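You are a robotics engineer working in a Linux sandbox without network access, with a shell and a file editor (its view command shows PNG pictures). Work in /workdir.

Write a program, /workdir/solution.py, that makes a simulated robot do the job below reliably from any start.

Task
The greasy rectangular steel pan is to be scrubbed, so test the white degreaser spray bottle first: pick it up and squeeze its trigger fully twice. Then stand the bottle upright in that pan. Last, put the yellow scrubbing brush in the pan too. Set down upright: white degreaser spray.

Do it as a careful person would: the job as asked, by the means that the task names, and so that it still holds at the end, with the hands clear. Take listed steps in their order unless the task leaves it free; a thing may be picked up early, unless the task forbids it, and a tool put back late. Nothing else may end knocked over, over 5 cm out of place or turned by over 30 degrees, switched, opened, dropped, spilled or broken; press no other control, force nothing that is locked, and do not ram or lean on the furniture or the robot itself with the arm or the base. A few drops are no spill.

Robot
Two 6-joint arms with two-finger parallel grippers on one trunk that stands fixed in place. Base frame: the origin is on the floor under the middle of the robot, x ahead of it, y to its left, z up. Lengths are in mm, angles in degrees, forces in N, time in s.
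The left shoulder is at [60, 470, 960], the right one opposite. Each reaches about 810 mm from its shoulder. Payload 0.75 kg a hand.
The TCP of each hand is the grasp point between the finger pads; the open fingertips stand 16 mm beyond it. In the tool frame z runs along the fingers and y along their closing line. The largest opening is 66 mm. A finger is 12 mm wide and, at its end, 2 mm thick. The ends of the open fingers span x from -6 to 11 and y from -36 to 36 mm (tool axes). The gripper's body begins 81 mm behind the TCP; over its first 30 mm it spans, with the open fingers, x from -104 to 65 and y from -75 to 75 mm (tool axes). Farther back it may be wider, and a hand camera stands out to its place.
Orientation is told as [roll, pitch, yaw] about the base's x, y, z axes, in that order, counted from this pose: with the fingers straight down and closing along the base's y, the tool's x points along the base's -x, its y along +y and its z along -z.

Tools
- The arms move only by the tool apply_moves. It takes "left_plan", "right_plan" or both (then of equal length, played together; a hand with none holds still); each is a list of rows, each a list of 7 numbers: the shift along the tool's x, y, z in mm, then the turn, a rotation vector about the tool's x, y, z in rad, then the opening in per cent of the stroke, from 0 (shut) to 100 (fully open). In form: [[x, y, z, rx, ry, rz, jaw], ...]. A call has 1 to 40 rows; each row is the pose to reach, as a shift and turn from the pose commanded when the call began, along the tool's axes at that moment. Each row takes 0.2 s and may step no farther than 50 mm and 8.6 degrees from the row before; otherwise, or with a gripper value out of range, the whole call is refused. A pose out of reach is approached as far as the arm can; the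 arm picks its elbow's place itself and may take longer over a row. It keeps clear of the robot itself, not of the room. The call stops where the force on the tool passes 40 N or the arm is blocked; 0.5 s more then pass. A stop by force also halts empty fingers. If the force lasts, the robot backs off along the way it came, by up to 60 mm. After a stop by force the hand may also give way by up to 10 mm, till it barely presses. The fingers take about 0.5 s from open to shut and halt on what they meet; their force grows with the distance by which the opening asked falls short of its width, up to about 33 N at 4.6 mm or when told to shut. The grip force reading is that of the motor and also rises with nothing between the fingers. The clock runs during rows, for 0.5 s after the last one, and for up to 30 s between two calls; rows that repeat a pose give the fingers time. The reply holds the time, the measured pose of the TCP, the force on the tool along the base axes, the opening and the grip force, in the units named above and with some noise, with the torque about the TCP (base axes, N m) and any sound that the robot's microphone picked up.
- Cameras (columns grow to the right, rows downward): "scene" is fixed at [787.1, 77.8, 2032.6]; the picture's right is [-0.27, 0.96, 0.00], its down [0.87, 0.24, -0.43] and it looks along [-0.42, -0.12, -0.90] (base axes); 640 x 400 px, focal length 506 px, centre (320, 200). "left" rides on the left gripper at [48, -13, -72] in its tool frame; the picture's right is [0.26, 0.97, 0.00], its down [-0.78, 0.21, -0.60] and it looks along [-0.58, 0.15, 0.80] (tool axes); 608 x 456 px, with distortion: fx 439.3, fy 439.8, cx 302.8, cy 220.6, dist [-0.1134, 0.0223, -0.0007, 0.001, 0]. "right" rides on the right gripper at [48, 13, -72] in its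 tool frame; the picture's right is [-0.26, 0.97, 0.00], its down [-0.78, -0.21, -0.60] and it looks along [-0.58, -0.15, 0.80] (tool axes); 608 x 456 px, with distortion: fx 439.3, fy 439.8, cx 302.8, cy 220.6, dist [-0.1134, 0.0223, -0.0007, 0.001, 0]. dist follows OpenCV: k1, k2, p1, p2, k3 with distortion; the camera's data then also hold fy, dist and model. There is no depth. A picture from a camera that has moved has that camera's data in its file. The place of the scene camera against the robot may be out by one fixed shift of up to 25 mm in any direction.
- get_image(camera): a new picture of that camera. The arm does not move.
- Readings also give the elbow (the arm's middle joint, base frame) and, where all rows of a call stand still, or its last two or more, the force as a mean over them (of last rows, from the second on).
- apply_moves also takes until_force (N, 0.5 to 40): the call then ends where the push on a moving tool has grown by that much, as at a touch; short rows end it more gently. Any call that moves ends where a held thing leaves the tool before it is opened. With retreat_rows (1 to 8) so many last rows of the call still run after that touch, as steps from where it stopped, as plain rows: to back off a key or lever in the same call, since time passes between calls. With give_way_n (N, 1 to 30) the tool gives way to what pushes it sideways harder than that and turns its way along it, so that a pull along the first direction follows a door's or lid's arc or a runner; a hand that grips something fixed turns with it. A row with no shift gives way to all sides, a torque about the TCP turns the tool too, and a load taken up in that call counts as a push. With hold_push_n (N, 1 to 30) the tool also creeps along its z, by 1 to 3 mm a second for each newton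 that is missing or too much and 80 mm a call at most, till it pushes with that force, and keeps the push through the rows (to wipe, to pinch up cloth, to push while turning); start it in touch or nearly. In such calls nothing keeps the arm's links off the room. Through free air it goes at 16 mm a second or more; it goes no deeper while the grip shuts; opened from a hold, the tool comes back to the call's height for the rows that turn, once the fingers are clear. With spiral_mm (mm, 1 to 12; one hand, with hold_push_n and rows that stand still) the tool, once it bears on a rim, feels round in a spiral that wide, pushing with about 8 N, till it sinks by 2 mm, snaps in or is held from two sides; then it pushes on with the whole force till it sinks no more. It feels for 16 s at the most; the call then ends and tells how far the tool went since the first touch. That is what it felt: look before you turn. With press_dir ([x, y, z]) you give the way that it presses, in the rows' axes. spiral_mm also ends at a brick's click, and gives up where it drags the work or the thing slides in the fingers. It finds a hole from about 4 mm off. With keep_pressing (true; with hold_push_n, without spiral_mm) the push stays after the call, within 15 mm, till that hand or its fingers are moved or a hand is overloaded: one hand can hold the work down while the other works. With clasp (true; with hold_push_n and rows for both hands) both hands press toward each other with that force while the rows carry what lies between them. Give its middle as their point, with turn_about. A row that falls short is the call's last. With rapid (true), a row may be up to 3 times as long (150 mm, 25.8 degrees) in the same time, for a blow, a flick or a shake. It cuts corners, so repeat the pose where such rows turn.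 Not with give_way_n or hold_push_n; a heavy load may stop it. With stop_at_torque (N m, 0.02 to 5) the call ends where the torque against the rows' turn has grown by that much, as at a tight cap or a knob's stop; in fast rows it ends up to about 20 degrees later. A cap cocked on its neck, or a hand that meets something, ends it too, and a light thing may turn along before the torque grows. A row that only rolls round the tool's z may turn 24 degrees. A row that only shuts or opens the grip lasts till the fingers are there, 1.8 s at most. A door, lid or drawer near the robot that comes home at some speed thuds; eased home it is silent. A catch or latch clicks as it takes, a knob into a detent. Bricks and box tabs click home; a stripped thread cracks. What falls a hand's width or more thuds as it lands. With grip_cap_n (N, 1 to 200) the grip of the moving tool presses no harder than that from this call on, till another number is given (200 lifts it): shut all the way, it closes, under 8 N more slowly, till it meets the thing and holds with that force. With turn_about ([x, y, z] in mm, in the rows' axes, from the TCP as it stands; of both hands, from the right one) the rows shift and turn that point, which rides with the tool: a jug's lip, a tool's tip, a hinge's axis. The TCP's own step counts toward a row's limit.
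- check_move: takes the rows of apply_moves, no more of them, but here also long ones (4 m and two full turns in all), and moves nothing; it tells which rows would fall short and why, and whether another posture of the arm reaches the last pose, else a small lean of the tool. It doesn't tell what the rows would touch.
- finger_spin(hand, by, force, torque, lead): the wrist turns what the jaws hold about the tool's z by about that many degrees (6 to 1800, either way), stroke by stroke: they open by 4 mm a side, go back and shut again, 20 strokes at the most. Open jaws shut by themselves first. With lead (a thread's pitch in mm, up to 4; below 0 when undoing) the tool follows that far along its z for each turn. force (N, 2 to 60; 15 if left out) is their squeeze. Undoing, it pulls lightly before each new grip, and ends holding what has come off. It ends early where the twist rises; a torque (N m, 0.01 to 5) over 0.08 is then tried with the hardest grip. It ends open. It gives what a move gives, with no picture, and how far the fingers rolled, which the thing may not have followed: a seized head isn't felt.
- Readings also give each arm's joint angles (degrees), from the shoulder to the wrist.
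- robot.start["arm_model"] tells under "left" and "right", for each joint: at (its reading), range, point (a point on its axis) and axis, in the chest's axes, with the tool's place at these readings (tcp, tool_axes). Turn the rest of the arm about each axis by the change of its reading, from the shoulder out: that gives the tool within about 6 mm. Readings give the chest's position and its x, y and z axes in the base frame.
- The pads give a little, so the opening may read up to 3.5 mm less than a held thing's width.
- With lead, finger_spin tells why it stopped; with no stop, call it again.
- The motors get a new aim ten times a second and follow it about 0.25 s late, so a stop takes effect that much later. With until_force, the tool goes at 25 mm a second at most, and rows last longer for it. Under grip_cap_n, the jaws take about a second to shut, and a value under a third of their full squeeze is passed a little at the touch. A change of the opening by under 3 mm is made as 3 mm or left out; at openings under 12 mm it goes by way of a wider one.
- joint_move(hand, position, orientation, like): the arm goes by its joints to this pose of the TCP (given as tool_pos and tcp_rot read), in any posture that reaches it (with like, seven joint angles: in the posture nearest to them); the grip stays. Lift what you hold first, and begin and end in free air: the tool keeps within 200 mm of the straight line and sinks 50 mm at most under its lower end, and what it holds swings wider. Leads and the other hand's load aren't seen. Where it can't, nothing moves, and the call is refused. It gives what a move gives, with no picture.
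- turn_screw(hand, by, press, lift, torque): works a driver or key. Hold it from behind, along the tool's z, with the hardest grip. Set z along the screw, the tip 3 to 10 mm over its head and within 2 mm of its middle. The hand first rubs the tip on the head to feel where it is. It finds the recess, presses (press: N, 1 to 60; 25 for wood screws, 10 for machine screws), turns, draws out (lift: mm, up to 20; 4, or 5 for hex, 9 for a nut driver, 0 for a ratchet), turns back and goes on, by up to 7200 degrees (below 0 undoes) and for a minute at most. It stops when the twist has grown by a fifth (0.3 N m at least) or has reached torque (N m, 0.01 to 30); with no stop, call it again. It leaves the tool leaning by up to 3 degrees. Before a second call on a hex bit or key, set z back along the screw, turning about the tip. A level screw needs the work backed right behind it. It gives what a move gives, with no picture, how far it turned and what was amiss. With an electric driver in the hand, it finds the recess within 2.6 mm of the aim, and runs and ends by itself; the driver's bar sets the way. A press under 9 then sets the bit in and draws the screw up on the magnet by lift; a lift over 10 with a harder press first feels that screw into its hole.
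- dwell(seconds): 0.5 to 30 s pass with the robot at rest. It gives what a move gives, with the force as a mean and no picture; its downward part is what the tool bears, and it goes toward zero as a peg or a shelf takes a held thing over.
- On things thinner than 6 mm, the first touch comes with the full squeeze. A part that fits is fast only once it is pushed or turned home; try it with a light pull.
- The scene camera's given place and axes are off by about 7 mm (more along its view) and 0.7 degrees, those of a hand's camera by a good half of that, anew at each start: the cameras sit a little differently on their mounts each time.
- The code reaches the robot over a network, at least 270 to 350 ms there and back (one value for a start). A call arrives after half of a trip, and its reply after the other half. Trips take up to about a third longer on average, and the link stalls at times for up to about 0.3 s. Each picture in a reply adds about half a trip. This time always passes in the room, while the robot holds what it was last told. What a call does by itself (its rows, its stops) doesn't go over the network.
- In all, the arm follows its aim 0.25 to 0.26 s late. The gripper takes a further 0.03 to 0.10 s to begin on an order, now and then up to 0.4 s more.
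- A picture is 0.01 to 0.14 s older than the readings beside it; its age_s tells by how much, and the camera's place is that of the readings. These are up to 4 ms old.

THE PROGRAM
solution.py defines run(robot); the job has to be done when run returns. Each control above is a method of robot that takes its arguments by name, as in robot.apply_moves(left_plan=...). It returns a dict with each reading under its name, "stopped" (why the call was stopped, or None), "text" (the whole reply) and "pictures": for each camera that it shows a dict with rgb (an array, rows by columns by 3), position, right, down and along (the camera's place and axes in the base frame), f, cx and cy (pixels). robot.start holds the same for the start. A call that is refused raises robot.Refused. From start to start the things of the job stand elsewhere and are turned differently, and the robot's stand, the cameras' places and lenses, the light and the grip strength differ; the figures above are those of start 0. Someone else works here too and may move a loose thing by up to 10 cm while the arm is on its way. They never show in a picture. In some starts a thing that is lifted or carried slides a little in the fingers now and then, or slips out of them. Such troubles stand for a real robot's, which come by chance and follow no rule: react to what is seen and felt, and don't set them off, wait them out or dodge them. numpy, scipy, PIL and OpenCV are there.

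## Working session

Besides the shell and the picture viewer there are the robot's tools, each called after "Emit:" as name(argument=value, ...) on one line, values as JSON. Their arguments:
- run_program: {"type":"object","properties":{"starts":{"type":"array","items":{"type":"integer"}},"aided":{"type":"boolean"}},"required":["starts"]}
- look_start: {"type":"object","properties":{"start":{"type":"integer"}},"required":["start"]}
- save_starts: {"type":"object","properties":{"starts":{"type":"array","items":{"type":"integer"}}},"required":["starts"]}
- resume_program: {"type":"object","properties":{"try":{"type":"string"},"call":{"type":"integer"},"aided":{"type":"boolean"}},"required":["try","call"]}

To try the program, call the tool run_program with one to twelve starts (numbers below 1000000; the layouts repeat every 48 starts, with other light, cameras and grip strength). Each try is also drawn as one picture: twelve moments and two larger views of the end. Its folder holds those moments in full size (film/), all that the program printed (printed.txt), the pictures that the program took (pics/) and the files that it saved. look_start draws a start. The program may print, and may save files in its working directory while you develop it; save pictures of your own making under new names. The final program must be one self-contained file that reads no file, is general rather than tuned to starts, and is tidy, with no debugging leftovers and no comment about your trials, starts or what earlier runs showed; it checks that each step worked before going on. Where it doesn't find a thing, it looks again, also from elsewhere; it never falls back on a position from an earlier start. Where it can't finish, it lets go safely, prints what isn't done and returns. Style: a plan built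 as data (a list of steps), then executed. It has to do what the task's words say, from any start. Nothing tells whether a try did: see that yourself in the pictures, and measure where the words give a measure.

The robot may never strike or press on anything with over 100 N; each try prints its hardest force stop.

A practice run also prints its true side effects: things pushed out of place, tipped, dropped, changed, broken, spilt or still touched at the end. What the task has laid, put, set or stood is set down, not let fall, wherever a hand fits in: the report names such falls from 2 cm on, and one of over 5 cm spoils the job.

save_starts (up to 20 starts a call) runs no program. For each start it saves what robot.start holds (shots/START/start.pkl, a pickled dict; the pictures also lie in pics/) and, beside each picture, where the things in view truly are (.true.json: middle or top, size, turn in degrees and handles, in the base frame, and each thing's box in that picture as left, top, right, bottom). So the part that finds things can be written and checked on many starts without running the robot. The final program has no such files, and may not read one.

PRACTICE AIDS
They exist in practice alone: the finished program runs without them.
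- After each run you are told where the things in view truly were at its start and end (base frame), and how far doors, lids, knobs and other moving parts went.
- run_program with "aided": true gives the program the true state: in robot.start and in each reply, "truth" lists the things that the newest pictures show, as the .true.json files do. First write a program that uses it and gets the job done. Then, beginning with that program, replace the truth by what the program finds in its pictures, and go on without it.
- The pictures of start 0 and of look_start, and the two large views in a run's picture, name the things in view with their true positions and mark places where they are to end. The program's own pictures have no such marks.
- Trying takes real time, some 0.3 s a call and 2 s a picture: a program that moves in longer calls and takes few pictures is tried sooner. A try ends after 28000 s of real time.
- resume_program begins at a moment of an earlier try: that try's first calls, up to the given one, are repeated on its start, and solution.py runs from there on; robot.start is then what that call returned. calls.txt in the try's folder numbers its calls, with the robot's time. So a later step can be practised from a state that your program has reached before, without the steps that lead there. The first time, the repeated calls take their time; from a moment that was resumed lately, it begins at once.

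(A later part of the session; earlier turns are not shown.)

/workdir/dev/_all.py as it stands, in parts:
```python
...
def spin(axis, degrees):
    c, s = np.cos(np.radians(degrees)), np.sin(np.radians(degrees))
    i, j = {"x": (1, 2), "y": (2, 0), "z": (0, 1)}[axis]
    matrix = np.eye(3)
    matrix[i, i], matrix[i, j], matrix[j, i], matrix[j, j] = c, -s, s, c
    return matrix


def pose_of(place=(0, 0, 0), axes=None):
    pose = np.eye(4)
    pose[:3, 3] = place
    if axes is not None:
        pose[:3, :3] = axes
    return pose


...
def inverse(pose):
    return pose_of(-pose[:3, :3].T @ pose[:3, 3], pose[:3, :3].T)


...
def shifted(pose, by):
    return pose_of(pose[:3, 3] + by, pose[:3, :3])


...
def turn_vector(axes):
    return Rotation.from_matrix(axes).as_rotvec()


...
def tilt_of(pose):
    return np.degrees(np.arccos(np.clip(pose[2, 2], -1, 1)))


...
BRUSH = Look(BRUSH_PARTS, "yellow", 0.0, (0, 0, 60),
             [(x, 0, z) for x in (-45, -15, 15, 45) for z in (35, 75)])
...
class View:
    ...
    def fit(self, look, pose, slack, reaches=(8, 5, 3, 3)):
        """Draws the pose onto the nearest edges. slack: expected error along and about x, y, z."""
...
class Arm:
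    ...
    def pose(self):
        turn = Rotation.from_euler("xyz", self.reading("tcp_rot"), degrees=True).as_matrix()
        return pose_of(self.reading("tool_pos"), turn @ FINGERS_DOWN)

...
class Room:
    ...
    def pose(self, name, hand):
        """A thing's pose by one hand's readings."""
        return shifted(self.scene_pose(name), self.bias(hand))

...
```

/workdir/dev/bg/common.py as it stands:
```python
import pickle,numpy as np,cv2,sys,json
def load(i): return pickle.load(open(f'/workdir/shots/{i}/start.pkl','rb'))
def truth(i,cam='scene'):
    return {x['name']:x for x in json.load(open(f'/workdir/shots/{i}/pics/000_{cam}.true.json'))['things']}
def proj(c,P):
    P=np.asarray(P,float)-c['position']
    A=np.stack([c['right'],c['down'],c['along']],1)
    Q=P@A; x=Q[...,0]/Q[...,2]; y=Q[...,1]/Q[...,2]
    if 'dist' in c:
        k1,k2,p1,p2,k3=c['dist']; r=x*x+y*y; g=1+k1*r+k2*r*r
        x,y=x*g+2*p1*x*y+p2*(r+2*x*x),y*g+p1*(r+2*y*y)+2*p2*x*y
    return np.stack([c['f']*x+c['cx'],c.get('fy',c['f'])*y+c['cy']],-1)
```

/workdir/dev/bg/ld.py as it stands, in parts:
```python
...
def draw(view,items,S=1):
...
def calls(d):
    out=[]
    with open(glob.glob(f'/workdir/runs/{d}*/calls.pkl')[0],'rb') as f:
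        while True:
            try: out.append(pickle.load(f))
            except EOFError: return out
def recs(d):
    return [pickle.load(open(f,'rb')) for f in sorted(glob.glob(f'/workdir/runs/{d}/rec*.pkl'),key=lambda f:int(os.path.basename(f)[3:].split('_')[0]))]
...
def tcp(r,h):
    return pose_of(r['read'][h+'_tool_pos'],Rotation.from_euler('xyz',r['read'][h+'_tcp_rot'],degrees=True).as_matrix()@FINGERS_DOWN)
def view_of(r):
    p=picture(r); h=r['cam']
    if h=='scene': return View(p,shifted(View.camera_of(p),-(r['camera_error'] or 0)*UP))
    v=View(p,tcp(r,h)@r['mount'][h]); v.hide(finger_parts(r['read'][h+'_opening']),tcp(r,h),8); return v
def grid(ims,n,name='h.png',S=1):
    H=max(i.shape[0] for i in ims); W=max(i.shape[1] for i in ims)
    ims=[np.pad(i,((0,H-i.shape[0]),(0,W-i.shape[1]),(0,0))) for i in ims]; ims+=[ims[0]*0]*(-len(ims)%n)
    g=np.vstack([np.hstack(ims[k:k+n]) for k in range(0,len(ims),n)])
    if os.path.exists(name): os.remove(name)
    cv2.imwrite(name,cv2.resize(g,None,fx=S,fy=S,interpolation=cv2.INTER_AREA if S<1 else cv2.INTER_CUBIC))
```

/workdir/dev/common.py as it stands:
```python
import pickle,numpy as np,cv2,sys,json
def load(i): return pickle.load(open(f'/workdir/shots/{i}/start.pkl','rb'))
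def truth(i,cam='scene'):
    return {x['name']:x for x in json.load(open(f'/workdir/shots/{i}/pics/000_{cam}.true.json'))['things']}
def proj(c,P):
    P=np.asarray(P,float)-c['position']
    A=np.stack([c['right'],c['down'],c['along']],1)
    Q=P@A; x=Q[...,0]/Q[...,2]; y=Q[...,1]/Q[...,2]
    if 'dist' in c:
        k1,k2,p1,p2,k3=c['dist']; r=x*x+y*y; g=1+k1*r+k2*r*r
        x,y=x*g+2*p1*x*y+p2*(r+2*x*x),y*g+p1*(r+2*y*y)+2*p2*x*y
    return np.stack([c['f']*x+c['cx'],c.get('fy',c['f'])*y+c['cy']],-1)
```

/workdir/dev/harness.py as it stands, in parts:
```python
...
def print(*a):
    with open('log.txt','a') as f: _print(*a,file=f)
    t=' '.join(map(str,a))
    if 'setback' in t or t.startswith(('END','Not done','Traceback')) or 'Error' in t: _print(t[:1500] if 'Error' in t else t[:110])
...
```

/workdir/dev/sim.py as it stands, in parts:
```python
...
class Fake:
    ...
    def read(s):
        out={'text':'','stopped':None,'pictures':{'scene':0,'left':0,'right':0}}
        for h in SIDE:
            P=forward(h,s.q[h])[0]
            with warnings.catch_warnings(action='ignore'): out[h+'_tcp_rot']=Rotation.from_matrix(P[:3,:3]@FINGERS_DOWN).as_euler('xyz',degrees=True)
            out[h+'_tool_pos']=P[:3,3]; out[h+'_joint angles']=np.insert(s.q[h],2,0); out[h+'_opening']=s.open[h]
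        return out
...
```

Emit:
run_program(starts=[4059,4069,4070,4071,4074,4076,4079,5041,5046,5052,5059,5066], aided=true)

```text
start 4059: the program ran to its end; ended at 345 s after 175 calls; force stops 0; side effects: none; picture: runs/042_start4059/film.png
truly, at the start (base frame, mm): white degreaser spray middle [556.0, -312.0, 1010.0], turned -14.0 degrees; degreaser trigger middle [523.0, -304.0, 1120.0], turned to -0.0 degrees (shut 0.0, open 22.0); gastro pan top [419.0, 103.0, 859.0], turned 31.0 degrees; scrubbing brush middle [374.0, -196.0, 897.0], turned -15.0 degrees; steam pan middle [419.0, 103.0, 905.0], turned 31.0 degrees
truly, at the end (base frame, mm): white degreaser spray middle [497.0, 99.0, 1014.0], turned -30.0 degrees; degreaser trigger middle [468.0, 116.0, 1124.0], turned to -0.0 degrees (shut 0.0, open 22.0); gastro pan top [419.0, 103.0, 859.0], turned 31.0 degrees; scrubbing brush middle [389.0, 52.0, 901.0], turned 77.0 degrees; steam pan middle [419.0, 103.0, 905.0], turned 31.0 degrees
truly, parts that move: degreaser trigger turns from 0 (shut) to 22 (open) degrees: -0 at the start, -0 to 22 on the way, -0 at the end; sanitiser pump slides from 0 (shut) to 20 (open) mm: -0 at the start, -0 to -0 on the way, -0 at the end; utensil drawer slides from 0 (shut) to 400 (open) mm: 0 at the start, 0 to 0 on the way, 0 at the end; dish soap pump slides from 0 (shut) to 20 (open) mm: -0 at the start, -0 to -0 on the way, -0 at the end
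  setback: the brush has been moved
END calls 175 pics 57 t 344.4 cpu 36

start 4069: the program ran to its end; ended at 596 s after 303 calls; force stops 0; side effects: none; picture: runs/042_start4069/film.png
truly, at the start (base frame, mm): white degreaser spray middle [440.0, -225.0, 1010.0], turned 41.0 degrees; degreaser trigger middle [415.0, -248.0, 1120.0], turned to -0.0 degrees (shut 0.0, open 22.0); gastro pan top [390.0, 150.0, 859.0], turned -172.0 degrees; scrubbing brush middle [361.0, -368.0, 897.0], turned 26.0 degrees; steam pan middle [390.0, 150.0, 905.0], turned -172.0 degrees
truly, at the end (base frame, mm): white degreaser spray middle [471.0, 116.0, 1014.0], turned 149.0 degrees; gastro pan top [390.0, 150.0, 859.0], turned -172.0 degrees; scrubbing brush middle [382.0, 189.0, 901.0], turned 23.0 degrees; steam pan middle [390.0, 150.0, 905.0], turned -172.0 degrees
truly, parts that move: degreaser trigger turns from 0 (shut) to 22 (open) degrees: -0 at the start, -0 to 22 on the way, -0 at the end; sanitiser pump slides from 0 (shut) to 20 (open) mm: -0 at the start, -0 to -0 on the way, -0 at the end; utensil drawer slides from 0 (shut) to 400 (open) mm: 0 at the start, 0 to 0 on the way, 0 at the end; dish soap pump slides from 0 (shut) to 20 (open) mm: -0 at the start, -0 to -0 on the way, -0 at the end
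slide 15
slide 22
END calls 303 pics 100 t 595.8 cpu 73

start 4070: the program ran to its end; ended at 418 s after 203 calls; force stops 0; side effects: none; picture: runs/042_start4070/film.png
truly, at the start (base frame, mm): white degreaser spray middle [555.0, -82.0, 1010.0], turned -96.0 degrees; degreaser trigger middle [558.0, -48.0, 1120.0], turned to -0.0 degrees (shut 0.0, open 22.0); gastro pan top [499.0, 169.0, 859.0], turned -89.0 degrees; scrubbing brush middle [427.0, -268.0, 897.0], turned 143.0 degrees; steam pan middle [499.0, 169.0, 905.0], turned -89.0 degrees
truly, at the end (base frame, mm): white degreaser spray middle [453.0, 91.0, 1014.0], turned -90.0 degrees; gastro pan top [499.0, 169.0, 859.0], turned -89.0 degrees; scrubbing brush middle [538.0, 178.0, 901.0], turned 104.0 degrees; steam pan middle [499.0, 169.0, 905.0], turned -89.0 degrees
truly, parts that move: degreaser trigger turns from 0 (shut) to 22 (open) degrees: -0 at the start, -0 to 22 on the way, -0 at the end; sanitiser pump slides from 0 (shut) to 20 (open) mm: -0 at the start, -0 to -0 on the way, -0 at the end; dish soap pump slides from 0 (shut) to 20 (open) mm: -0 at the start, -0 to -0 on the way, -0 at the end; utensil drawer slides from 0 (shut) to 400 (open) mm: 0 at the start, 0 to 0 on the way, 0 at the end
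END calls 203 pics 65 t 417.3 cpu 42

start 4071: the program ran to its end; ended at 330 s after 165 calls; force stops 0; side effects: none; picture: runs/042_start4071/film.png
truly, at the start (base frame, mm): white degreaser spray middle [469.0, -227.0, 1010.0], turned 11.0 degrees; degreaser trigger middle [436.0, -234.0, 1120.0], turned to -0.0 degrees (shut 0.0, open 22.0); gastro pan top [451.0, 20.0, 859.0], turned -86.0 degrees; scrubbing brush middle [360.0, -280.0, 897.0], turned -92.0 degrees; steam pan middle [451.0, 20.0, 905.0], turned -86.0 degrees; carrot end middle [639.0, -175.0, 863.0], turned -10.0 degrees; sponge middle [750.0, 455.0, 871.0]
truly, at the end (base frame, mm): white degreaser spray middle [478.0, 88.0, 1014.0], turned 9.0 degrees; degreaser trigger middle [445.0, 83.0, 1124.0], turned to -0.0 degrees (shut 0.0, open 22.0); gastro pan top [451.0, 20.0, 859.0], turned -86.0 degrees; scrubbing brush middle [435.0, -50.0, 901.0], turned 173.0 degrees; steam pan middle [451.0, 20.0, 905.0], turned -86.0 degrees
truly, parts that move: degreaser trigger turns from 0 (shut) to 22 (open) degrees: -0 at the start, -0 to 22 on the way, -0 at the end; utensil drawer slides from 0 (shut) to 400 (open) mm: 0 at the start, 0 to 0 on the way, 0 at the end; dish soap pump slides from 0 (shut) to 20 (open) mm: -0 at the start, -0 to -0 on the way, -0 at the end
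END calls 165 pics 54 t 329.1 cpu 27

start 4074: the program ran to its end; ended at 322 s after 154 calls; force stops 0; side effects: none; picture: runs/042_start4074/film.png
truly, at the start (base frame, mm): white degreaser spray middle [449.0, -343.0, 1010.0], turned 22.0 degrees; degreaser trigger middle [418.0, -355.0, 1120.0], turned to -0.0 degrees (shut 0.0, open 22.0); gastro pan top [390.0, 2.0, 859.0], turned -173.0 degrees; scrubbing brush middle [300.0, -308.0, 897.0], turned 89.0 degrees; steam pan middle [390.0, 2.0, 905.0], turned -173.0 degrees; sponge middle [700.0, 455.0, 871.0]; carrot end middle [620.0, -175.0, 863.0], turned -10.0 degrees; steel scourer middle [675.0, -500.0, 872.0], turned -90.0 degrees
truly, at the end (base frame, mm): white degreaser spray middle [444.0, 53.0, 1014.0], turned 1.0 degrees; degreaser trigger middle [410.0, 52.0, 1124.0], turned to -0.0 degrees (shut 0.0, open 22.0); gastro pan top [390.0, 2.0, 859.0], turned -173.0 degrees; scrubbing brush middle [317.0, 1.0, 901.0], turned 115.0 degrees; steam pan middle [390.0, 2.0, 905.0], turned -173.0 degrees
truly, parts that move: degreaser trigger turns from 0 (shut) to 22 (open) degrees: -0 at the start, -0 to 22 on the way, -0 at the end; sanitiser pump slides from 0 (shut) to 20 (open) mm: -0 at the start, -0 to -0 on the way, -0 at the end; utensil drawer slides from 0 (shut) to 400 (open) mm: 0 at the start, 0 to 0 on the way, 0 at the end; dish soap pump slides from 0 (shut) to 20 (open) mm: -0 at the start, -0 to -0 on the way, -0 at the end
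END calls 154 pics 51 t 320.8 cpu 29

start 4076: the program ran to its end; ended at 517 s after 252 calls; force stops 0; side effects: none; picture: runs/042_start4076/film.png
truly, at the start (base frame, mm): white degreaser spray middle [642.0, -150.0, 1010.0], turned -84.0 degrees; degreaser trigger middle [639.0, -116.0, 1120.0], turned to -0.0 degrees (shut 0.0, open 22.0); gastro pan top [470.0, 150.0, 859.0], turned 0.0 degrees; scrubbing brush middle [441.0, -105.0, 897.0], turned -82.0 degrees; steam pan middle [470.0, 150.0, 905.0], turned 0.0 degrees; baked-on ramekin middle [580.0, -590.0, 878.0], turned -90.0 degrees
truly, at the end (base frame, mm): white degreaser spray middle [392.0, 106.0, 1014.0], turned -54.0 degrees; degreaser trigger middle [373.0, 133.0, 1124.0], turned to -0.0 degrees (shut 0.0, open 22.0); gastro pan top [470.0, 150.0, 859.0], turned 0.0 degrees; scrubbing brush middle [559.0, 170.0, 901.0], turned 94.0 degrees; steam pan middle [470.0, 150.0, 905.0], turned 0.0 degrees
truly, parts that move: degreaser trigger turns from 0 (shut) to 22 (open) degrees: -0 at the start, -0 to 22 on the way, -0 at the end; sanitiser pump slides from 0 (shut) to 20 (open) mm: -0 at the start, -0 to -0 on the way, -0 at the end; dish soap pump slides from 0 (shut) to 20 (open) mm: -0 at the start, -0 to -0 on the way, -0 at the end; utensil drawer slides from 0 (shut) to 400 (open) mm: 0 at the start, 0 to 0 on the way, 0 at the end
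  setback: a pose is out of the right arm's reach
END calls 252 pics 81 t 516.2 cpu 49

start 4079: the program ran to its end; ended at 309 s after 157 calls; force stops 0; side effects: none; picture: runs/042_start4079/film.png
truly, at the start (base frame, mm): white degreaser spray middle [565.0, -253.0, 1010.0], turned -80.0 degrees; degreaser trigger middle [559.0, -220.0, 1120.0], turned to -0.0 degrees (shut 0.0, open 22.0); gastro pan top [386.0, 105.0, 859.0], turned -86.0 degrees; scrubbing brush middle [282.0, -283.0, 897.0], turned -94.0 degrees; steam pan middle [386.0, 105.0, 905.0], turned -86.0 degrees; baked-on ramekin middle [512.0, -650.0, 878.0], turned -90.0 degrees
truly, at the end (base frame, mm): white degreaser spray middle [342.0, 183.0, 1014.0], turned -55.0 degrees; degreaser trigger middle [323.0, 211.0, 1124.0], turned to -0.0 degrees (shut 0.0, open 22.0); gastro pan top [386.0, 105.0, 859.0], turned -86.0 degrees; scrubbing brush middle [382.0, 16.0, 901.0], turned -179.0 degrees; steam pan middle [386.0, 105.0, 905.0], turned -86.0 degrees; baked-on ramekin middle [512.0, -650.0, 878.0], turned -90.0 degrees
truly, parts that move: degreaser trigger turns from 0 (shut) to 22 (open) degrees: -0 at the start, -0 to 22 on the way, -0 at the end; utensil drawer slides from 0 (shut) to 400 (open) mm: 0 at the start, 0 to 0 on the way, 0 at the end; dish soap pump slides from 0 (shut) to 20 (open) mm: -0 at the start, -0 to -0 on the way, -0 at the end; sanitiser pump slides from 0 (shut) to 20 (open) mm: -0 at the start, -0 to -0 on the way, -0 at the end
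END calls 157 pics 54 t 308.8 cpu 28

start 5041: the program ran to its end; ended at 404 s after 197 calls; force stops 0; side effects: none; picture: runs/042_start5041/film.png
truly, at the start (base frame, mm): white degreaser spray middle [566.0, -232.0, 1010.0], turned -138.0 degrees; degreaser trigger middle [591.0, -209.0, 1120.0], turned to -0.0 degrees (shut 0.0, open 22.0); gastro pan top [452.0, 109.0, 859.0], turned 137.0 degrees; scrubbing brush middle [336.0, -367.0, 897.0], turned 118.0 degrees; steam pan middle [452.0, 109.0, 905.0], turned 137.0 degrees; sponge middle [700.0, 505.0, 871.0]
truly, at the end (base frame, mm): white degreaser spray middle [480.0, 33.0, 1014.0], turned -127.0 degrees; gastro pan top [452.0, 109.0, 859.0], turned 137.0 degrees; scrubbing brush middle [470.0, 147.0, 901.0], turned 154.0 degrees; steam pan middle [452.0, 109.0, 905.0], turned 137.0 degrees
truly, parts that move: degreaser trigger turns from 0 (shut) to 22 (open) degrees: -0 at the start, -0 to 22 on the way, -0 at the end; sanitiser pump slides from 0 (shut) to 20 (open) mm: -0 at the start, -0 to -0 on the way, -0 at the end; utensil drawer slides from 0 (shut) to 400 (open) mm: 0 at the start, 0 to 0 on the way, 0 at the end; dish soap pump slides from 0 (shut) to 20 (open) mm: -0 at the start, -0 to -0 on the way, -0 at the end
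END calls 197 pics 64 t 403.0 cpu 32

start 5046: the program ran to its end; ended at 332 s after 174 calls; force stops 0; side effects: none; picture: runs/042_start5046/film.png
truly, at the start (base frame, mm): white degreaser spray middle [569.0, -347.0, 1010.0], turned 150.0 degrees; degreaser trigger middle [598.0, -364.0, 1120.0], turned to -0.0 degrees (shut 0.0, open 22.0); gastro pan top [470.0, -29.0, 859.0], turned 0.0 degrees; scrubbing brush middle [397.0, -257.0, 897.0], turned -31.0 degrees; steam pan middle [470.0, -29.0, 905.0], turned 0.0 degrees; sponge middle [700.0, 455.0, 871.0]
truly, at the end (base frame, mm): white degreaser spray middle [548.0, 9.0, 1014.0], turned -164.0 degrees; degreaser trigger middle [580.0, 18.0, 1124.0], turned to -0.0 degrees (shut 0.0, open 22.0); gastro pan top [470.0, -29.0, 859.0], turned 0.0 degrees; scrubbing brush middle [406.0, -33.0, 901.0], turned 108.0 degrees; steam pan middle [470.0, -29.0, 905.0], turned 0.0 degrees
truly, parts that move: degreaser trigger turns from 0 (shut) to 22 (open) degrees: -0 at the start, -0 to 22 on the way, -0 at the end; sanitiser pump slides from 0 (shut) to 20 (open) mm: -0 at the start, -0 to -0 on the way, -0 at the end; dish soap pump slides from 0 (shut) to 20 (open) mm: -0 at the start, -0 to -0 on the way, -0 at the end; utensil drawer slides from 0 (shut) to 400 (open) mm: 0 at the start, 0 to 0 on the way, 0 at the end
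  setback: the brush has moved
END calls 174 pics 59 t 331.7 cpu 29

start 5052: the program ran to its end; ended at 337 s after 158 calls; force stops 0; side effects: scrubbing brush was let fall 3 cm into its place; picture: runs/042_start5052/film.png
truly, at the start (base frame, mm): white degreaser spray middle [543.0, -190.0, 1010.0], turned -24.0 degrees; degreaser trigger middle [512.0, -177.0, 1120.0], turned to -0.0 degrees (shut 0.0, open 22.0); gastro pan top [435.0, 106.0, 859.0], turned -154.0 degrees; scrubbing brush middle [444.0, -433.0, 897.0], turned 159.0 degrees; steam pan middle [435.0, 106.0, 905.0], turned -154.0 degrees; sponge middle [700.0, 455.0, 871.0]
truly, at the end (base frame, mm): white degreaser spray middle [508.0, 110.0, 1014.0], turned -45.0 degrees; degreaser trigger middle [485.0, 134.0, 1124.0], turned to -0.0 degrees (shut 0.0, open 22.0); gastro pan top [435.0, 106.0, 859.0], turned -154.0 degrees; scrubbing brush middle [400.0, 88.0, 901.0], turned -90.0 degrees; steam pan middle [435.0, 106.0, 905.0], turned -154.0 degrees
truly, parts that move: degreaser trigger turns from 0 (shut) to 22 (open) degrees: -0 at the start, -0 to 22 on the way, -0 at the end; sanitiser pump slides from 0 (shut) to 20 (open) mm: -0 at the start, -0 to -0 on the way, -0 at the end; dish soap pump slides from 0 (shut) to 20 (open) mm: -0 at the start, -0 to -0 on the way, -0 at the end; utensil drawer slides from 0 (shut) to 400 (open) mm: 0 at the start, 0 to 0 on the way, 0 at the end
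END calls 158 pics 53 t 336.4 cpu 33

start 5059: the program ran to its end; ended at 449 s after 243 calls; force stops 0; side effects: none; picture: runs/042_start5059/film.png
truly, at the start (base frame, mm): white degreaser spray middle [560.0, -146.0, 1010.0], turned 101.0 degrees; degreaser trigger middle [567.0, -179.0, 1120.0], turned to -0.0 degrees (shut 0.0, open 22.0); gastro pan top [460.0, 125.0, 859.0], turned -179.0 degrees; scrubbing brush middle [473.0, -316.0, 897.0], turned -11.0 degrees; steam pan middle [460.0, 125.0, 905.0], turned -179.0 degrees; baked-on ramekin middle [580.0, -603.0, 878.0], turned -90.0 degrees
truly, at the end (base frame, mm): white degreaser spray middle [530.0, 91.0, 1014.0], turned -128.0 degrees; gastro pan top [460.0, 125.0, 859.0], turned -179.0 degrees; scrubbing brush middle [391.0, 122.0, 901.0], turned -74.0 degrees; steam pan middle [460.0, 125.0, 905.0], turned -179.0 degrees
truly, parts that move: degreaser trigger turns from 0 (shut) to 22 (open) degrees: -0 at the start, -0 to 22 on the way, -0 at the end; dish soap pump slides from 0 (shut) to 20 (open) mm: -0 at the start, -0 to -0 on the way, -0 at the end; utensil drawer slides from 0 (shut) to 400 (open) mm: 0 at the start, 0 to 0 on the way, 0 at the end; towel drawer slides from 0 (shut) to 400 (open) mm: 0 at the start, 0 to 0 on the way, 0 at the end; sanitiser pump slides from 0 (shut) to 20 (open) mm: -0 at the start, -0 to -0 on the way, -0 at the end
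END calls 243 pics 78 t 448.5 cpu 45

start 5066: the program ran to its end; ended at 395 s after 192 calls; force stops 0; side effects: none; picture: runs/042_start5066/film.png
truly, at the start (base frame, mm): white degreaser spray middle [517.0, -212.0, 1010.0], turned 31.0 degrees; degreaser trigger middle [488.0, -229.0, 1120.0], turned to -0.0 degrees (shut 0.0, open 22.0); gastro pan top [455.0, 51.0, 859.0], turned 88.0 degrees; scrubbing brush middle [391.0, -412.0, 897.0], turned -171.0 degrees; steam pan middle [455.0, 51.0, 905.0], turned 88.0 degrees; sponge middle [700.0, 505.0, 871.0]
truly, at the end (base frame, mm): white degreaser spray middle [456.0, 127.0, 1014.0], turned -51.0 degrees; degreaser trigger middle [434.0, 153.0, 1124.0], turned to -0.0 degrees (shut 0.0, open 22.0); gastro pan top [455.0, 51.0, 859.0], turned 88.0 degrees; scrubbing brush middle [440.0, -8.0, 901.0], turned -150.0 degrees; steam pan middle [455.0, 51.0, 905.0], turned 88.0 degrees
truly, parts that move: degreaser trigger turns from 0 (shut) to 22 (open) degrees: -0 at the start, -0 to 22 on the way, -0 at the end; sanitiser pump slides from 0 (shut) to 20 (open) mm: -0 at the start, -0 to -0 on the way, -0 at the end; dish soap pump slides from 0 (shut) to 20 (open) mm: -0 at the start, -0 to -0 on the way, -0 at the end; utensil drawer slides from 0 (shut) to 400 (open) mm: 0 at the start, 0 to 0 on the way, 0 at the end
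END calls 192 pics 64 t 394.7 cpu 43
```

```bash
cd /workdir; for s in 5052 4076 4069; do echo == $s; grep -v "TEXT\|bottle sc\|survey" runs/042_start$s/log.txt | cut -c1-190 | tail -$([ $s = 5052 ] && echo 22 || echo 60) | grep -v "brush sc\|brushlook"; done
```

```text
== 5052
   [85 t205] over pan sc 0.61 seen 0.66 bias [ 29.  -19.4   3.5] believed [ 70.  -45.3 140.6] true [ 511.8   90.6 1001. ] yaw 137 tilt 3 inpan [-62.2  47.5 146. ]
   [101 t234] touch -6.3 xy [-0.3 -0.1] open 31.6 true [504.8  97.7 858. ] yaw 138 tilt 4 inpan [-59.1  38.1   3. ]
pick up the brush
   [109 t250] pick right brush bearing 180 dip 60
   [128 t279] picked right brush open 23.8 grip [-4.8  0.9 71.4] bias [25.5 -3.8 -3.1] true [ 453. -441.  955.] yaw 157 tilt 22
put the brush in the pan
   [128 t279] route right 2 legs
   [135 t297] carried to [ 402.4   98.  1029.7] yaw -92 err 2.7 open 23.8 q [ 54.  29.  55.  23.  51. -42.]
   [136 t297] over pan sc 0.70 seen 0.53 bias [ 33.  -12.8  -3.1] believed [-36.3  18.3 177.8] true [394.  97. 978.] yaw -82 tilt 43 inpan [ 40.8  -9.9 123. ]
   [138 t301] over pan sc 0.61 seen 0.51 bias [ 34.  -11.7  -3.1] believed [-36.8   5.6 173.9] true [400.  87. 973.] yaw -83 tilt 42 inpan [ 39.8   1.7 118. ]
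   [149 t320] touch 33.8 xy [-0.3  1.2] open 23.8 true [395.  80. 855.] yaw -90 tilt 23 inpan [47.3  5.8  0. ]
take the hands clear and look the work over
The job is done.
END calls 158 pics 53 t 336.4 cpu 33
== 4076
   [7 t10] pick right bottle bearing -70 dip -8
  setback: a pose is out of the right arm's reach
pick up the bottle
   [17 t34] pick right bottle bearing -50 dip -8
   [37 t68] picked right bottle open 31.9 grip [  2.6  -2.9 210.2] bias [  7.9 -11.6  -1.5] true [ 664.8 -147.5  913. ] yaw 97 tilt 1
bring the free hand to the trigger
   [40 t79] carried to [ 597.7 -222.1  910.2] yaw 131 err 3.6 open 31.9 q [  6.  35.  70. -78. -77.  79.]
   [44 t86] touch 30.7 xy [-0.8  0.7] open 31.0 true [ 582.3 -215.8  855. ] yaw 132 tilt 1
pick up the bottle
   [49 t98] pick right bottle bearing -90 dip -8
   [68 t130] picked right bottle open 32.2 grip [ -0.8  -4.  211.2] bias [  7.5 -10.   -2.2] true [ 581.3 -215.8  916. ] yaw 132 tilt 0
bring the free hand to the trigger
   [68 t130] route right 3 legs
   [73 t147] carried to [ 330.5 -100.4  911.9] yaw 169 err 2.4 open 32.2 q [ 37.  -3. 126. -51. -57.  47.]
squeeze the trigger fully
   [95 t190] SHUT 49.9 true [317.4 -99.4 906. ] yaw 168 tilt 7 trigger 22.0
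   [99 t210] PULL 22 0.6459756559170113
squeeze the trigger fully again
   [107 t234] SHUT 49.9 true [ 317.3 -100.5  904. ] yaw 167 tilt 8 trigger 22.0
   [111 t254] PULL 22 0.6491725590662131
stand the bottle upright in the pan
   [118 t265] route right 2 legs
   [122 t282] carried to [404.8  88.1 994.1] yaw 131 err 1.4 open 31.9 q [ 66.  24.  72.  62. -29. -57.]
   [123 t282] over pan sc 0.76 seen 0.57 bias [ 5.  -9.1 -2.2] believed [-72.4 -49.3 141.3] true [391.7  87.7 994. ] yaw 125 tilt 3 inpan [-78.3 -62.3 139. ]
   [125 t286] over pan sc 0.77 seen 0.54 bias [  4.2 -10.8  -2.2] believed [-67.9 -37.1 138.5] true [396.7  98.7 991. ] yaw 125 tilt 4 inpan [-73.3 -51.3 136. ]
   [139 t310] touch 3.7 xy [ 0.3 -1.1] open 31.9 true [394.8  99.7 859. ] yaw 126 tilt 1 inpan [-75.2 -50.3   4. ]
pick up the brush
   [148 t327] pick right brush bearing 180 dip 60
   [170 t358] picked right brush open 22.6 grip [-3.1  0.9 70.3] bias [-1.5  3.4  3.3] true [ 443. -105.  990.] yaw -84 tilt 0
put the brush in the pan
   [175 t374] carried to [341.8 -94.7 919.5] yaw 150 err 1.4 open 22.6 q [ 66.  20.  82. -33.  79. 104.]
   [186 t392] touch -5.8 xy [1.4 2.3] open 22.3 true [336. -84. 855.] yaw 156 tilt 1
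pick up the brush
   [195 t409] pick left brush bearing 180 dip 60
   [195 t409] route left 2 legs
   [218 t443] picked left brush open 21.7 grip [-3.8 -1.6 68.3] bias [ 6.3  7.1 -1.6] true [338. -89. 992.] yaw 156 tilt 16
put the brush in the pan
   [218 t443] route left 3 legs
   [225 t470] carried to [ 566.5  159.4 1004.4] yaw 90 err 1.3 open 21.7 q [ 23.  33.  47.  28.  77. -70.]
   [226 t470] over pan sc 0.85 seen 0.41 bias [ 6.3  7.1 -1.6] believed [ 88.1   5.3 151. ] true [563. 165. 994.] yaw 92 tilt 14 inpan [ 93.  15. 139.]
   [243 t500] touch -6.2 xy [ 2.5 -0.2] open 21.7 true [564. 170. 859.] yaw 94 tilt 0 inpan [94. 20.  4.]
take the hands clear and look the work over
The job is done.
END calls 252 pics 81 t 516.2 cpu 49
== 4069
   [80 t164] touch 13.2 xy [-0.7 -0.7] open 30.3 true [314.2 -66.9 855. ] yaw -110 tilt 0
pick up the bottle
   [85 t177] pick left bottle bearing 50 dip -8
   [104 t211] SLIDE 22.437475709136834 grip [  3.3   3.7 232.3] open 28.7 true [307.1 -54.3 865. ] yaw -118 tilt 0
   [106 t214] picked left bottle open 28.7 grip [  3.3   3.7 232.3] bias [-25.4  17.9  -2.4] true [306.1 -55.3 885. ] yaw -118 tilt 1
bring the free hand to the trigger
   [109 t225] carried to [320.6 -69.9 913.7] yaw -131 err 1.2 open 28.7 q [ 57.  16.  96. -41. -37.  39.]
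   [114 t234] touch 28.0 xy [-0.9  0. ] open 28.7 true [318.8 -53.7 855. ] yaw -138 tilt 1
pick up the bottle
   [119 t248] pick left bottle bearing 50 dip -8
   [136 t278] picked left bottle open 32.1 grip [  2.5   2.8 209.6] bias [-27.1  15.7  -2.2] true [321.  -55.8 915. ] yaw -140 tilt 0
bring the free hand to the trigger
   [139 t287] carried to [ 329.7 -101.7  913.2] yaw -140 err 1.7 open 32.0 q [ 54.  26.  85. -55. -45.  53.]
squeeze the trigger fully
   [158 t318] SHUT 50.7 true [ 328.9 -102.7  908. ] yaw -139 tilt 1 trigger 22.0
   [161 t329] PULL 22 0.5638684794050084
squeeze the trigger fully again
   [168 t343] SHUT 50.7 true [ 329.9 -101.7  904. ] yaw -139 tilt 2 trigger 22.0
   [171 t354] PULL 22 0.5767187455114506
stand the bottle upright in the pan
   [176 t364] route left 2 legs
   [181 t384] carried to [455.6 127.9 993.8] yaw -30 err 1.2 open 32.0 q [ 63.  21.  77.  82. -84. -79.]
   [182 t384] over pan sc 0.89 seen 0.68 bias [-25.2  14.   -2.2] believed [ 60.5 -28.5 141. ] true [456.3 130.1 988. ] yaw -28 tilt 0 inpan [-62.8  29.  133. ]
   [184 t387] over pan sc 0.88 seen 0.68 bias [-25.5  14.   -2.2] believed [ 70.7 -39.3 138.2] true [467.3 120.1 985. ] yaw -28 tilt 0 inpan [-72.3  40.4 130. ]
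   [195 t406] touch 13.8 xy [-0.   0.3] open 30.8 true [462.4 119.3 859. ] yaw -31 tilt 1 inpan [-67.5  40.4   4. ]
   [200 t419] route left 2 legs
pick up the brush
   [209 t434] pick right brush bearing 0 dip 74
   [227 t461] picked right brush open 21.8 grip [-4.7  3.3 69.6] bias [-28.6  18.1  -0.8] true [ 359. -368.  991.] yaw 26 tilt 1
put the brush in the pan
   [231 t472] carried to [ 350.3 -130.3  914.6] yaw -30 err 0.4 open 21.8 q [ 58.  17.  83. -17.  79.  91.]
   [240 t488] touch -1.6 xy [1.9 0.2] open 21.8 true [ 352. -127.  855.] yaw -30 tilt 0
pick up the brush
   [249 t506] pick left brush bearing 0 dip 48
   [249 t506] route left 2 legs
   [272 t540] picked left brush open 23.1 grip [-3.7  2.  70.3] bias [-26.7  15.   -1.7] true [ 354. -134.  986.] yaw -29 tilt 16
put the brush in the pan
   [272 t540] route left 2 legs
   [277 t553] carried to [384.8 187.1 994.5] yaw 23 err 1.9 open 23.1 q [ 60.   6.  91. -43.  79.  91.]
   [278 t553] over pan sc 0.92 seen 0.40 bias [-26.7  15.   -1.7] believed [  0.7  39.4 141.2] true [382. 189. 994.] yaw 23 tilt 1 inpan [  2.5 -39.7 139. ]
   [292 t577] touch 0.7 xy [ 1.8 -0.6] open 23.0 true [382. 190. 859.] yaw 23 tilt 0 inpan [  2.4 -40.7   4. ]
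take the hands clear and look the work over
   [297 t588] route left 2 legs
The job is done.
END calls 303 pics 100 t 595.8 cpu 73
```

```bash
cd /workdir/dev; cat > x4.py <<'E'
from ld import *
import re
np.set_printoptions(suppress=True,precision=1,linewidth=200)
ims=[]
for d,ks in (('042_start5052',(0,1,2)),('042_start4076',(0,1,5)),('042_start4069',(1,5,7))):
    R=recs(d); N=[int(x) for x in re.findall(r'brushlook (\d+)',open(f'/workdir/runs/{d}/log.txt').read())]
    print(d,N)
    for k in ks:
        r=R[N[k]-1]; v=view_of(r); h=r['cam']; P=tcp(r,h)@inverse(r['held'][h][1])
        print(N[k],r['read'][h+'_opening'],r['truth']['scrubbing brush'].get('tilt'),round(tilt_of(P)))
        ims.append(draw(v,[(BRUSH.parts,P)]))
grid(ims,3,S=0.7)
for c in calls('042_start5052')[119:131]:
    if 'right_tool_pos' in c[3]: print(c[0],c[1],len(c[2].get('right_plan',[])),c[3]['right_tool_pos'],c[3]['right_tcp_rot'],c[3]['right_opening'],c[3]['right_grasp_force'],c[3]['right_wrist_force'])
E
python x4.py
```

```text
042_start5052 [42, 44, 47, 51]
42 23.0 0 0
44 23.8 22 1
47 23.8 43 24
042_start4076 [58, 60, 63, 71, 73, 76, 79]
58 22.6 0 0
60 22.6 0 0
76 21.7 14 8
042_start4069 [77, 79, 82, 90, 92, 95, 98]
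79 21.8 1 1
95 23.1 1 0Traceback (most recent call last):
  File "/workdir/dev/x4.py", line 9, in <module>
    r=R[N[k]-1]; v=view_of(r); h=r['cam']; P=tcp(r,h)@inverse(r['held'][h][1])
        ~^^^
IndexError: list index out of range
```

View /workdir/dev/h.png

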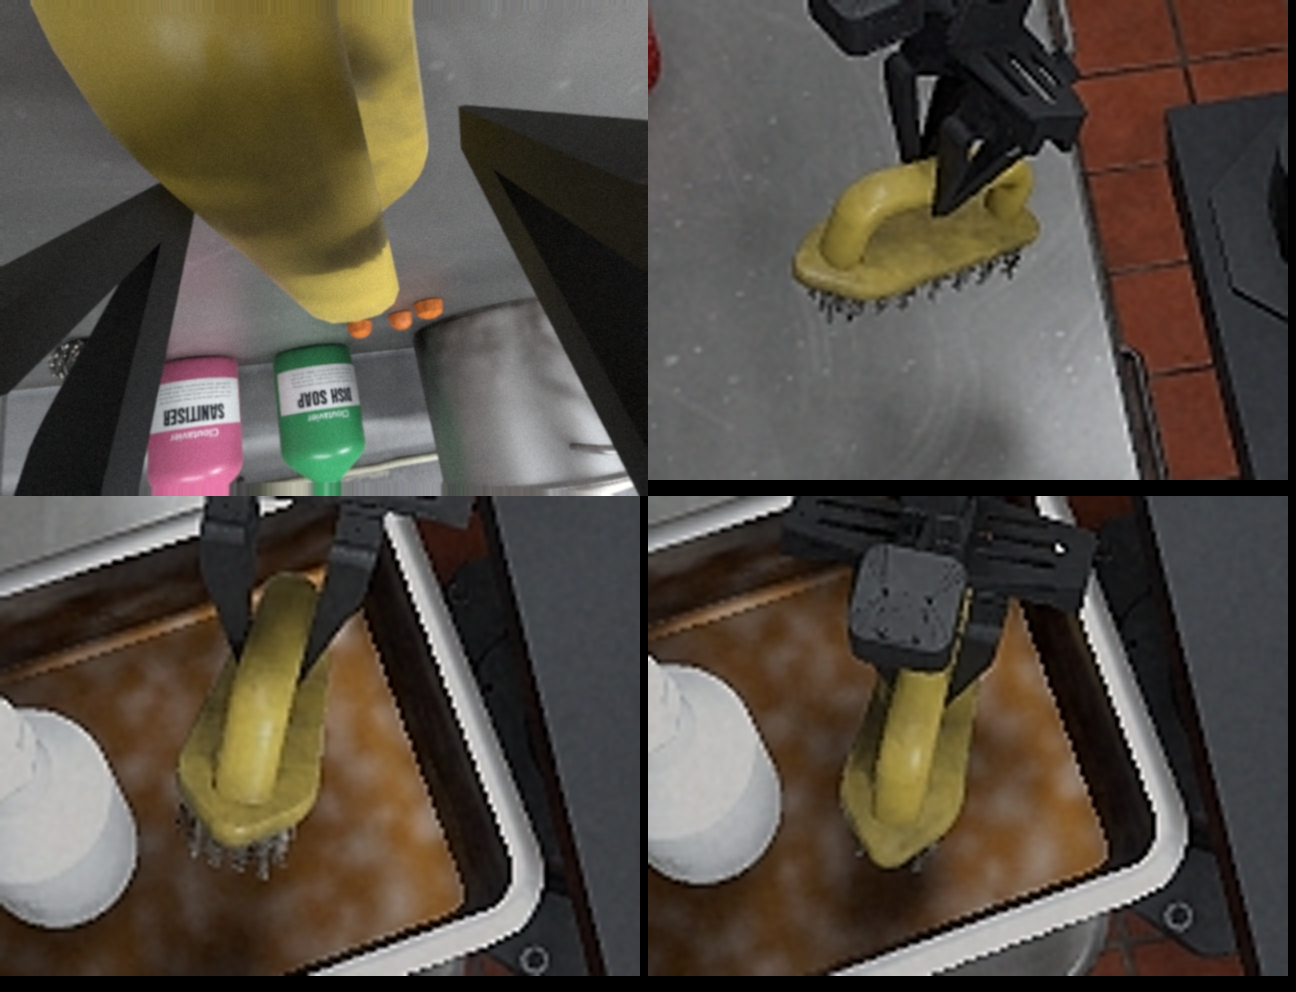

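```bash
cd /workdir/dev; sed -i 's/(1,5,7)/(1,5,6)/' x4.py; python x4.py | tail -14
```

```text
58 22.6 0 0
60 22.6 0 0
76 21.7 14 8
042_start4069 [77, 79, 82, 90, 92, 95, 98]
79 21.8 1 1
95 23.1 1 0
98 23.1 1 0
120 apply_moves 5 [450.0, -443.1, 923.1] [2.3, -27.4, -27.8] 65.5 0.0 [12.0, 1.6, -4.6]
121 apply_moves 1 [448.9, -442.5, 923.0] [2.1, -27.4, -27.8] 32.4 0.1 [8.3, 0.6, -4.5]
122 apply_moves 3 [448.7, -442.1, 923.0] [2.2, -27.3, -28.0] 23.0 32.8 [7.3, 1.6, -0.3]
125 apply_moves 21 [447.9, -441.6, 1055.2] [2.0, -26.8, -27.6] 23.8 33.3 [0.7, 0.6, -11.6]
129 apply_moves 40 [356.9, 33.8, 1129.8] [-13.3, -48.0, 94.2] 23.8 33.1 [-10.0, -14.4, -7.6]
130 apply_moves 1 [356.8, 34.2, 1130.2] [-13.4, -48.1, 94.3] 23.8 32.6 [-8.3, -13.3, -7.5]
131 apply_moves 8 [387.9, 77.6, 1095.4] [-13.7, -48.2, 94.6] 23.8 33.1 [-16.5, -22.1, -11.4]
```

View /workdir/dev/h.png

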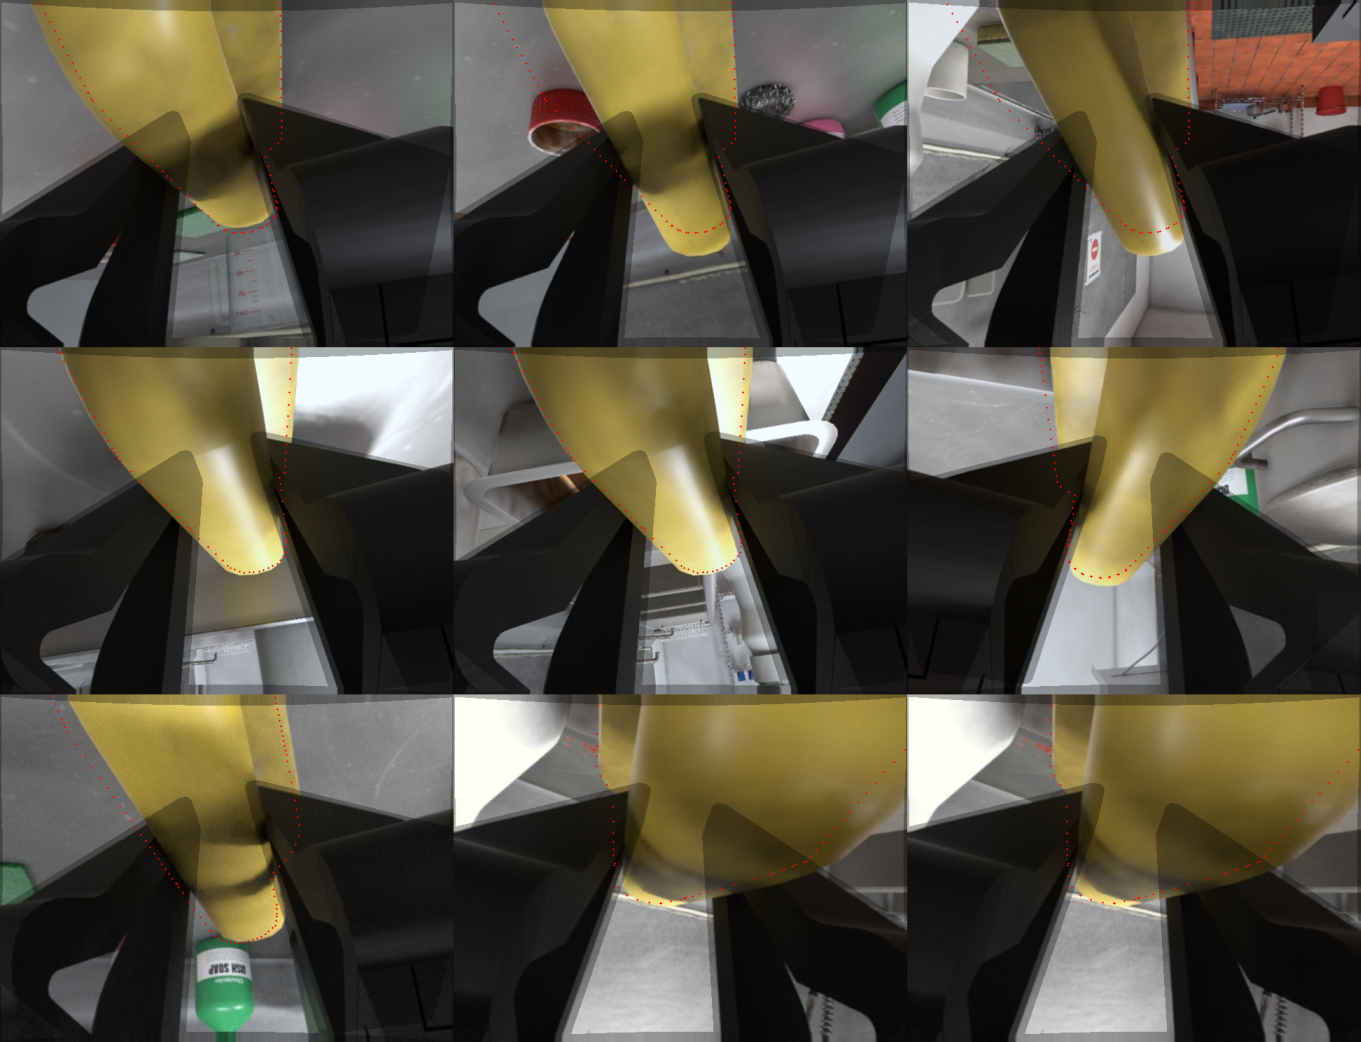

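```bash
cd /workdir/dev; cat > t_pivot.py <<'E'
from ld import *
import re,sys,time
np.set_printoptions(suppress=True,precision=1,linewidth=200)
for f in sorted(glob.glob('/workdir/runs/04[2-9]*/log.txt')):
    d=f.split('/')[-2]; R=recs(d); N=[int(x) for x in re.findall(r'brushlook (\d+)',open(f).read())]
    out=[]
    for n in N:
        r=R[n-1]; v=view_of(r); h=r['cam']; T=tcp(r,h); G=r['held'][h][1]
        S={a:v.fit(BRUSH,T@pose_of(axes=spin('y',a))@inverse(G),np.array([3,3,3,2,2,2]),(12,8,5,3,3)) for a in range(-30,31,5)}
        a=max(S,key=lambda a:S[a].score); s=S[a]
        D=inverse(T)@s.pose@G
        out.append(f"{np.degrees(turn_vector(D[:3,:3]))[1]:.0f}({s.score:.2f}/{S[0].score:.2f})")
        if '5052' in d: print(n,{a:round(s.score,2) for a,s in S.items()},np.degrees(turn_vector(D[:3,:3])),D[:3,3],s.seen)
    print(d[9:],round(-np.degrees(np.arcsin(G[2,2]))),*out)
E
python t_pivot.py
```

```text
4059 70 -4(0.74/0.55) -4(0.73/0.56) -4(0.62/0.51) -4(0.61/0.56)
4069 48 -0(0.74/0.74) -0(0.68/0.68) -1(0.81/0.81) 1(0.31/0.31) 0(0.42/0.42) 0(0.25/0.25) 0(0.27/0.27)
4070 47 0(0.64/0.64) -0(0.71/0.71) 0(0.76/0.76) 0(0.53/0.53) -1(0.55/0.55) -0(0.49/0.49) -0(0.46/0.46)
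4071 72 -4(0.66/0.60) -1(0.70/0.70) -1(0.62/0.62) -0(0.63/0.63)
4074 86 -3(0.83/0.81) -1(0.80/0.80) -3(0.79/0.73) -3(0.77/0.73)
4076 60 -1(0.41/0.41) -0(0.36/0.36) -0(0.36/0.36) -0(0.58/0.58) -4(0.53/0.51) -5(0.78/0.51) -5(0.74/0.60)
4079 63 5(0.25/0.10) 1(0.38/0.38) 2(0.45/0.45) 1(0.41/0.41)
5041 49 0(0.74/0.74) -0(0.73/0.73) 0(0.77/0.77) 1(0.70/0.70) 0(0.62/0.62) 1(0.57/0.57) 1(0.66/0.66)
5046 70 -4(0.75/0.69) -4(0.76/0.65) -1(0.53/0.53) -1(0.62/0.62)
42 {-30: 0.03, -25: 0.04, -20: 0.05, -15: 0.08, -10: 0.09, -5: 0.16, 0: 0.66, 5: 0.65, 10: 0.27, 15: 0.08, 20: 0.04, 25: 0.02, 30: 0.01} [-1.8  1.7  0.4] [ 1.2 -0.8 -0.4] 0.24293785310734464
44 {-30: 0.33, -25: 0.33, -20: 0.41, -15: 0.51, -10: 0.52, -5: 0.12, 0: 0.07, 5: 0.06, 10: 0.05, 15: 0.03, 20: 0.02, 25: 0.02, 30: 0.02} [ -0.2 -10.6  -0.2] [-0.8 -0.8 -1.6] 0.2708333333333333
47 {-30: 0.29, -25: 0.33, -20: 0.44, -15: 0.47, -10: 0.45, -5: 0.2, 0: 0.09, 5: 0.04, 10: 0.03, 15: 0.02, 20: 0.02, 25: 0.02, 30: 0.02} [  0.2 -14.7   0.1] [ 0.8 -0.4  1.1] 0.2755102040816326
51 {-30: 0.3, -25: 0.32, -20: 0.68, -15: 0.5, -10: 0.47, -5: 0.2, 0: 0.08, 5: 0.04, 10: 0.05, 15: 0.02, 20: 0.03, 25: 0.03, 30: 0.02} [  0.4 -19.1   0.5] [ 2.3 -0.1  3.4] 0.32323232323232326
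5052 63 2(0.66/0.66) -11(0.52/0.07) -15(0.47/0.09) -19(0.68/0.08)
5059 58 -1(0.77/0.77) -1(0.71/0.71) -4(0.69/0.68) -1(0.57/0.57) -1(0.65/0.65) 0(0.30/0.30) 0(0.38/0.38)
5066 75 4(0.64/0.62) 1(0.74/0.74) 1(0.73/0.73) 1(0.70/0.70)
```

```bash
cd /workdir/dev; cat > t_pivot.py <<'E'
from ld import *
import re,sys,time
np.set_printoptions(suppress=True,precision=0,linewidth=200)
def pivot(v,T,G):
    P=T@inverse(G)
    S=[v.fit(BRUSH,shifted(T@pose_of(axes=spin('y',a))@inverse(G),-d*P[:3,2]),np.array([3,3,3,2,2,2]),(12,8,5,3,3)) for a in range(-35,36,5) for d in (0,4,8)]
    return max(S,key=lambda s:s.score),v.fit(BRUSH,P,np.array([3,3,3,2,2,2]),(12,8,5,3,3))
for f in sorted(glob.glob('/workdir/runs/04[2-9]*/log.txt')):
    d=f.split('/')[-2]; R=recs(d); N=[int(x) for x in re.findall(r'brushlook (\d+)',open(f).read())]
    out=[]
    for n in N:
        r=R[n-1]; v=view_of(r); h=r['cam']; T=tcp(r,h); G=r['held'][h][1]
        t0=time.time(); s,s0=pivot(v,T,G); t0=time.time()-t0
        D=inverse(T)@s.pose@G
        out.append(f"{np.degrees(turn_vector(D[:3,:3]))[1]:.0f},{(inverse(s.pose)@T-G)[2,3]:.0f}({s.score:.2f}/{s0.score:.2f})")
    print(d[9:],round(-np.degrees(np.arcsin(G[2,2]))),*out,f'{t0:.1f}s')
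E
python t_pivot.py
```

```text
4059 70 -4,-1(0.74/0.55) -4,-1(0.73/0.56) -4,-1(0.62/0.51) -4,-1(0.61/0.56) 0.3s
4069 48 -0,-0(0.74/0.74) -0,-0(0.68/0.68) -1,-0(0.81/0.81) 1,-1(0.31/0.31) 0,-1(0.42/0.42) 0,-1(0.25/0.25) 0,-1(0.27/0.27) 0.3s
4070 47 -0,1(0.65/0.64) -0,0(0.71/0.71) 0,0(0.76/0.76) 0,-0(0.53/0.53) -1,-0(0.55/0.55) -0,-0(0.49/0.49) -0,-0(0.46/0.46) 0.3s
4071 72 -2,-0(0.67/0.60) -2,-0(0.76/0.70) -1,-1(0.62/0.62) -1,-1(0.64/0.63) 0.3s
4074 86 -3,-0(0.83/0.81) -1,-1(0.80/0.80) -3,0(0.79/0.73) -3,1(0.77/0.73) 0.3s
4076 60 -1,-1(0.41/0.41) -0,-3(0.36/0.36) -1,0(0.42/0.36) -0,0(0.58/0.58) -4,2(0.53/0.51) -5,0(0.78/0.51) -5,0(0.74/0.60) 0.3s
4079 63 -10,9(0.29/0.10) -4,6(0.39/0.38) 2,1(0.45/0.45) 1,2(0.41/0.41) 0.3s
5041 49 0,-0(0.74/0.74) -0,-0(0.73/0.73) 0,-0(0.77/0.77) 1,0(0.70/0.70) 0,0(0.62/0.62) 1,0(0.57/0.57) 1,0(0.66/0.66) 0.3s
5046 70 -4,0(0.75/0.69) -4,0(0.76/0.65) -1,-1(0.53/0.53) -1,-1(0.62/0.62) 0.3s
5052 63 2,0(0.66/0.66) -20,4(0.72/0.07) -20,4(0.65/0.09) -20,4(0.72/0.08) 0.3s
5059 58 -1,-2(0.77/0.77) -2,-1(0.76/0.71) -5,0(0.78/0.68) -1,-1(0.57/0.57) -1,-1(0.65/0.65) 0,-2(0.30/0.30) 0,-2(0.38/0.38) 0.3s
5066 75 4,-2(0.64/0.62) 1,-0(0.74/0.74) 1,-0(0.73/0.73) 1,-0(0.70/0.70) 0.3s
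```

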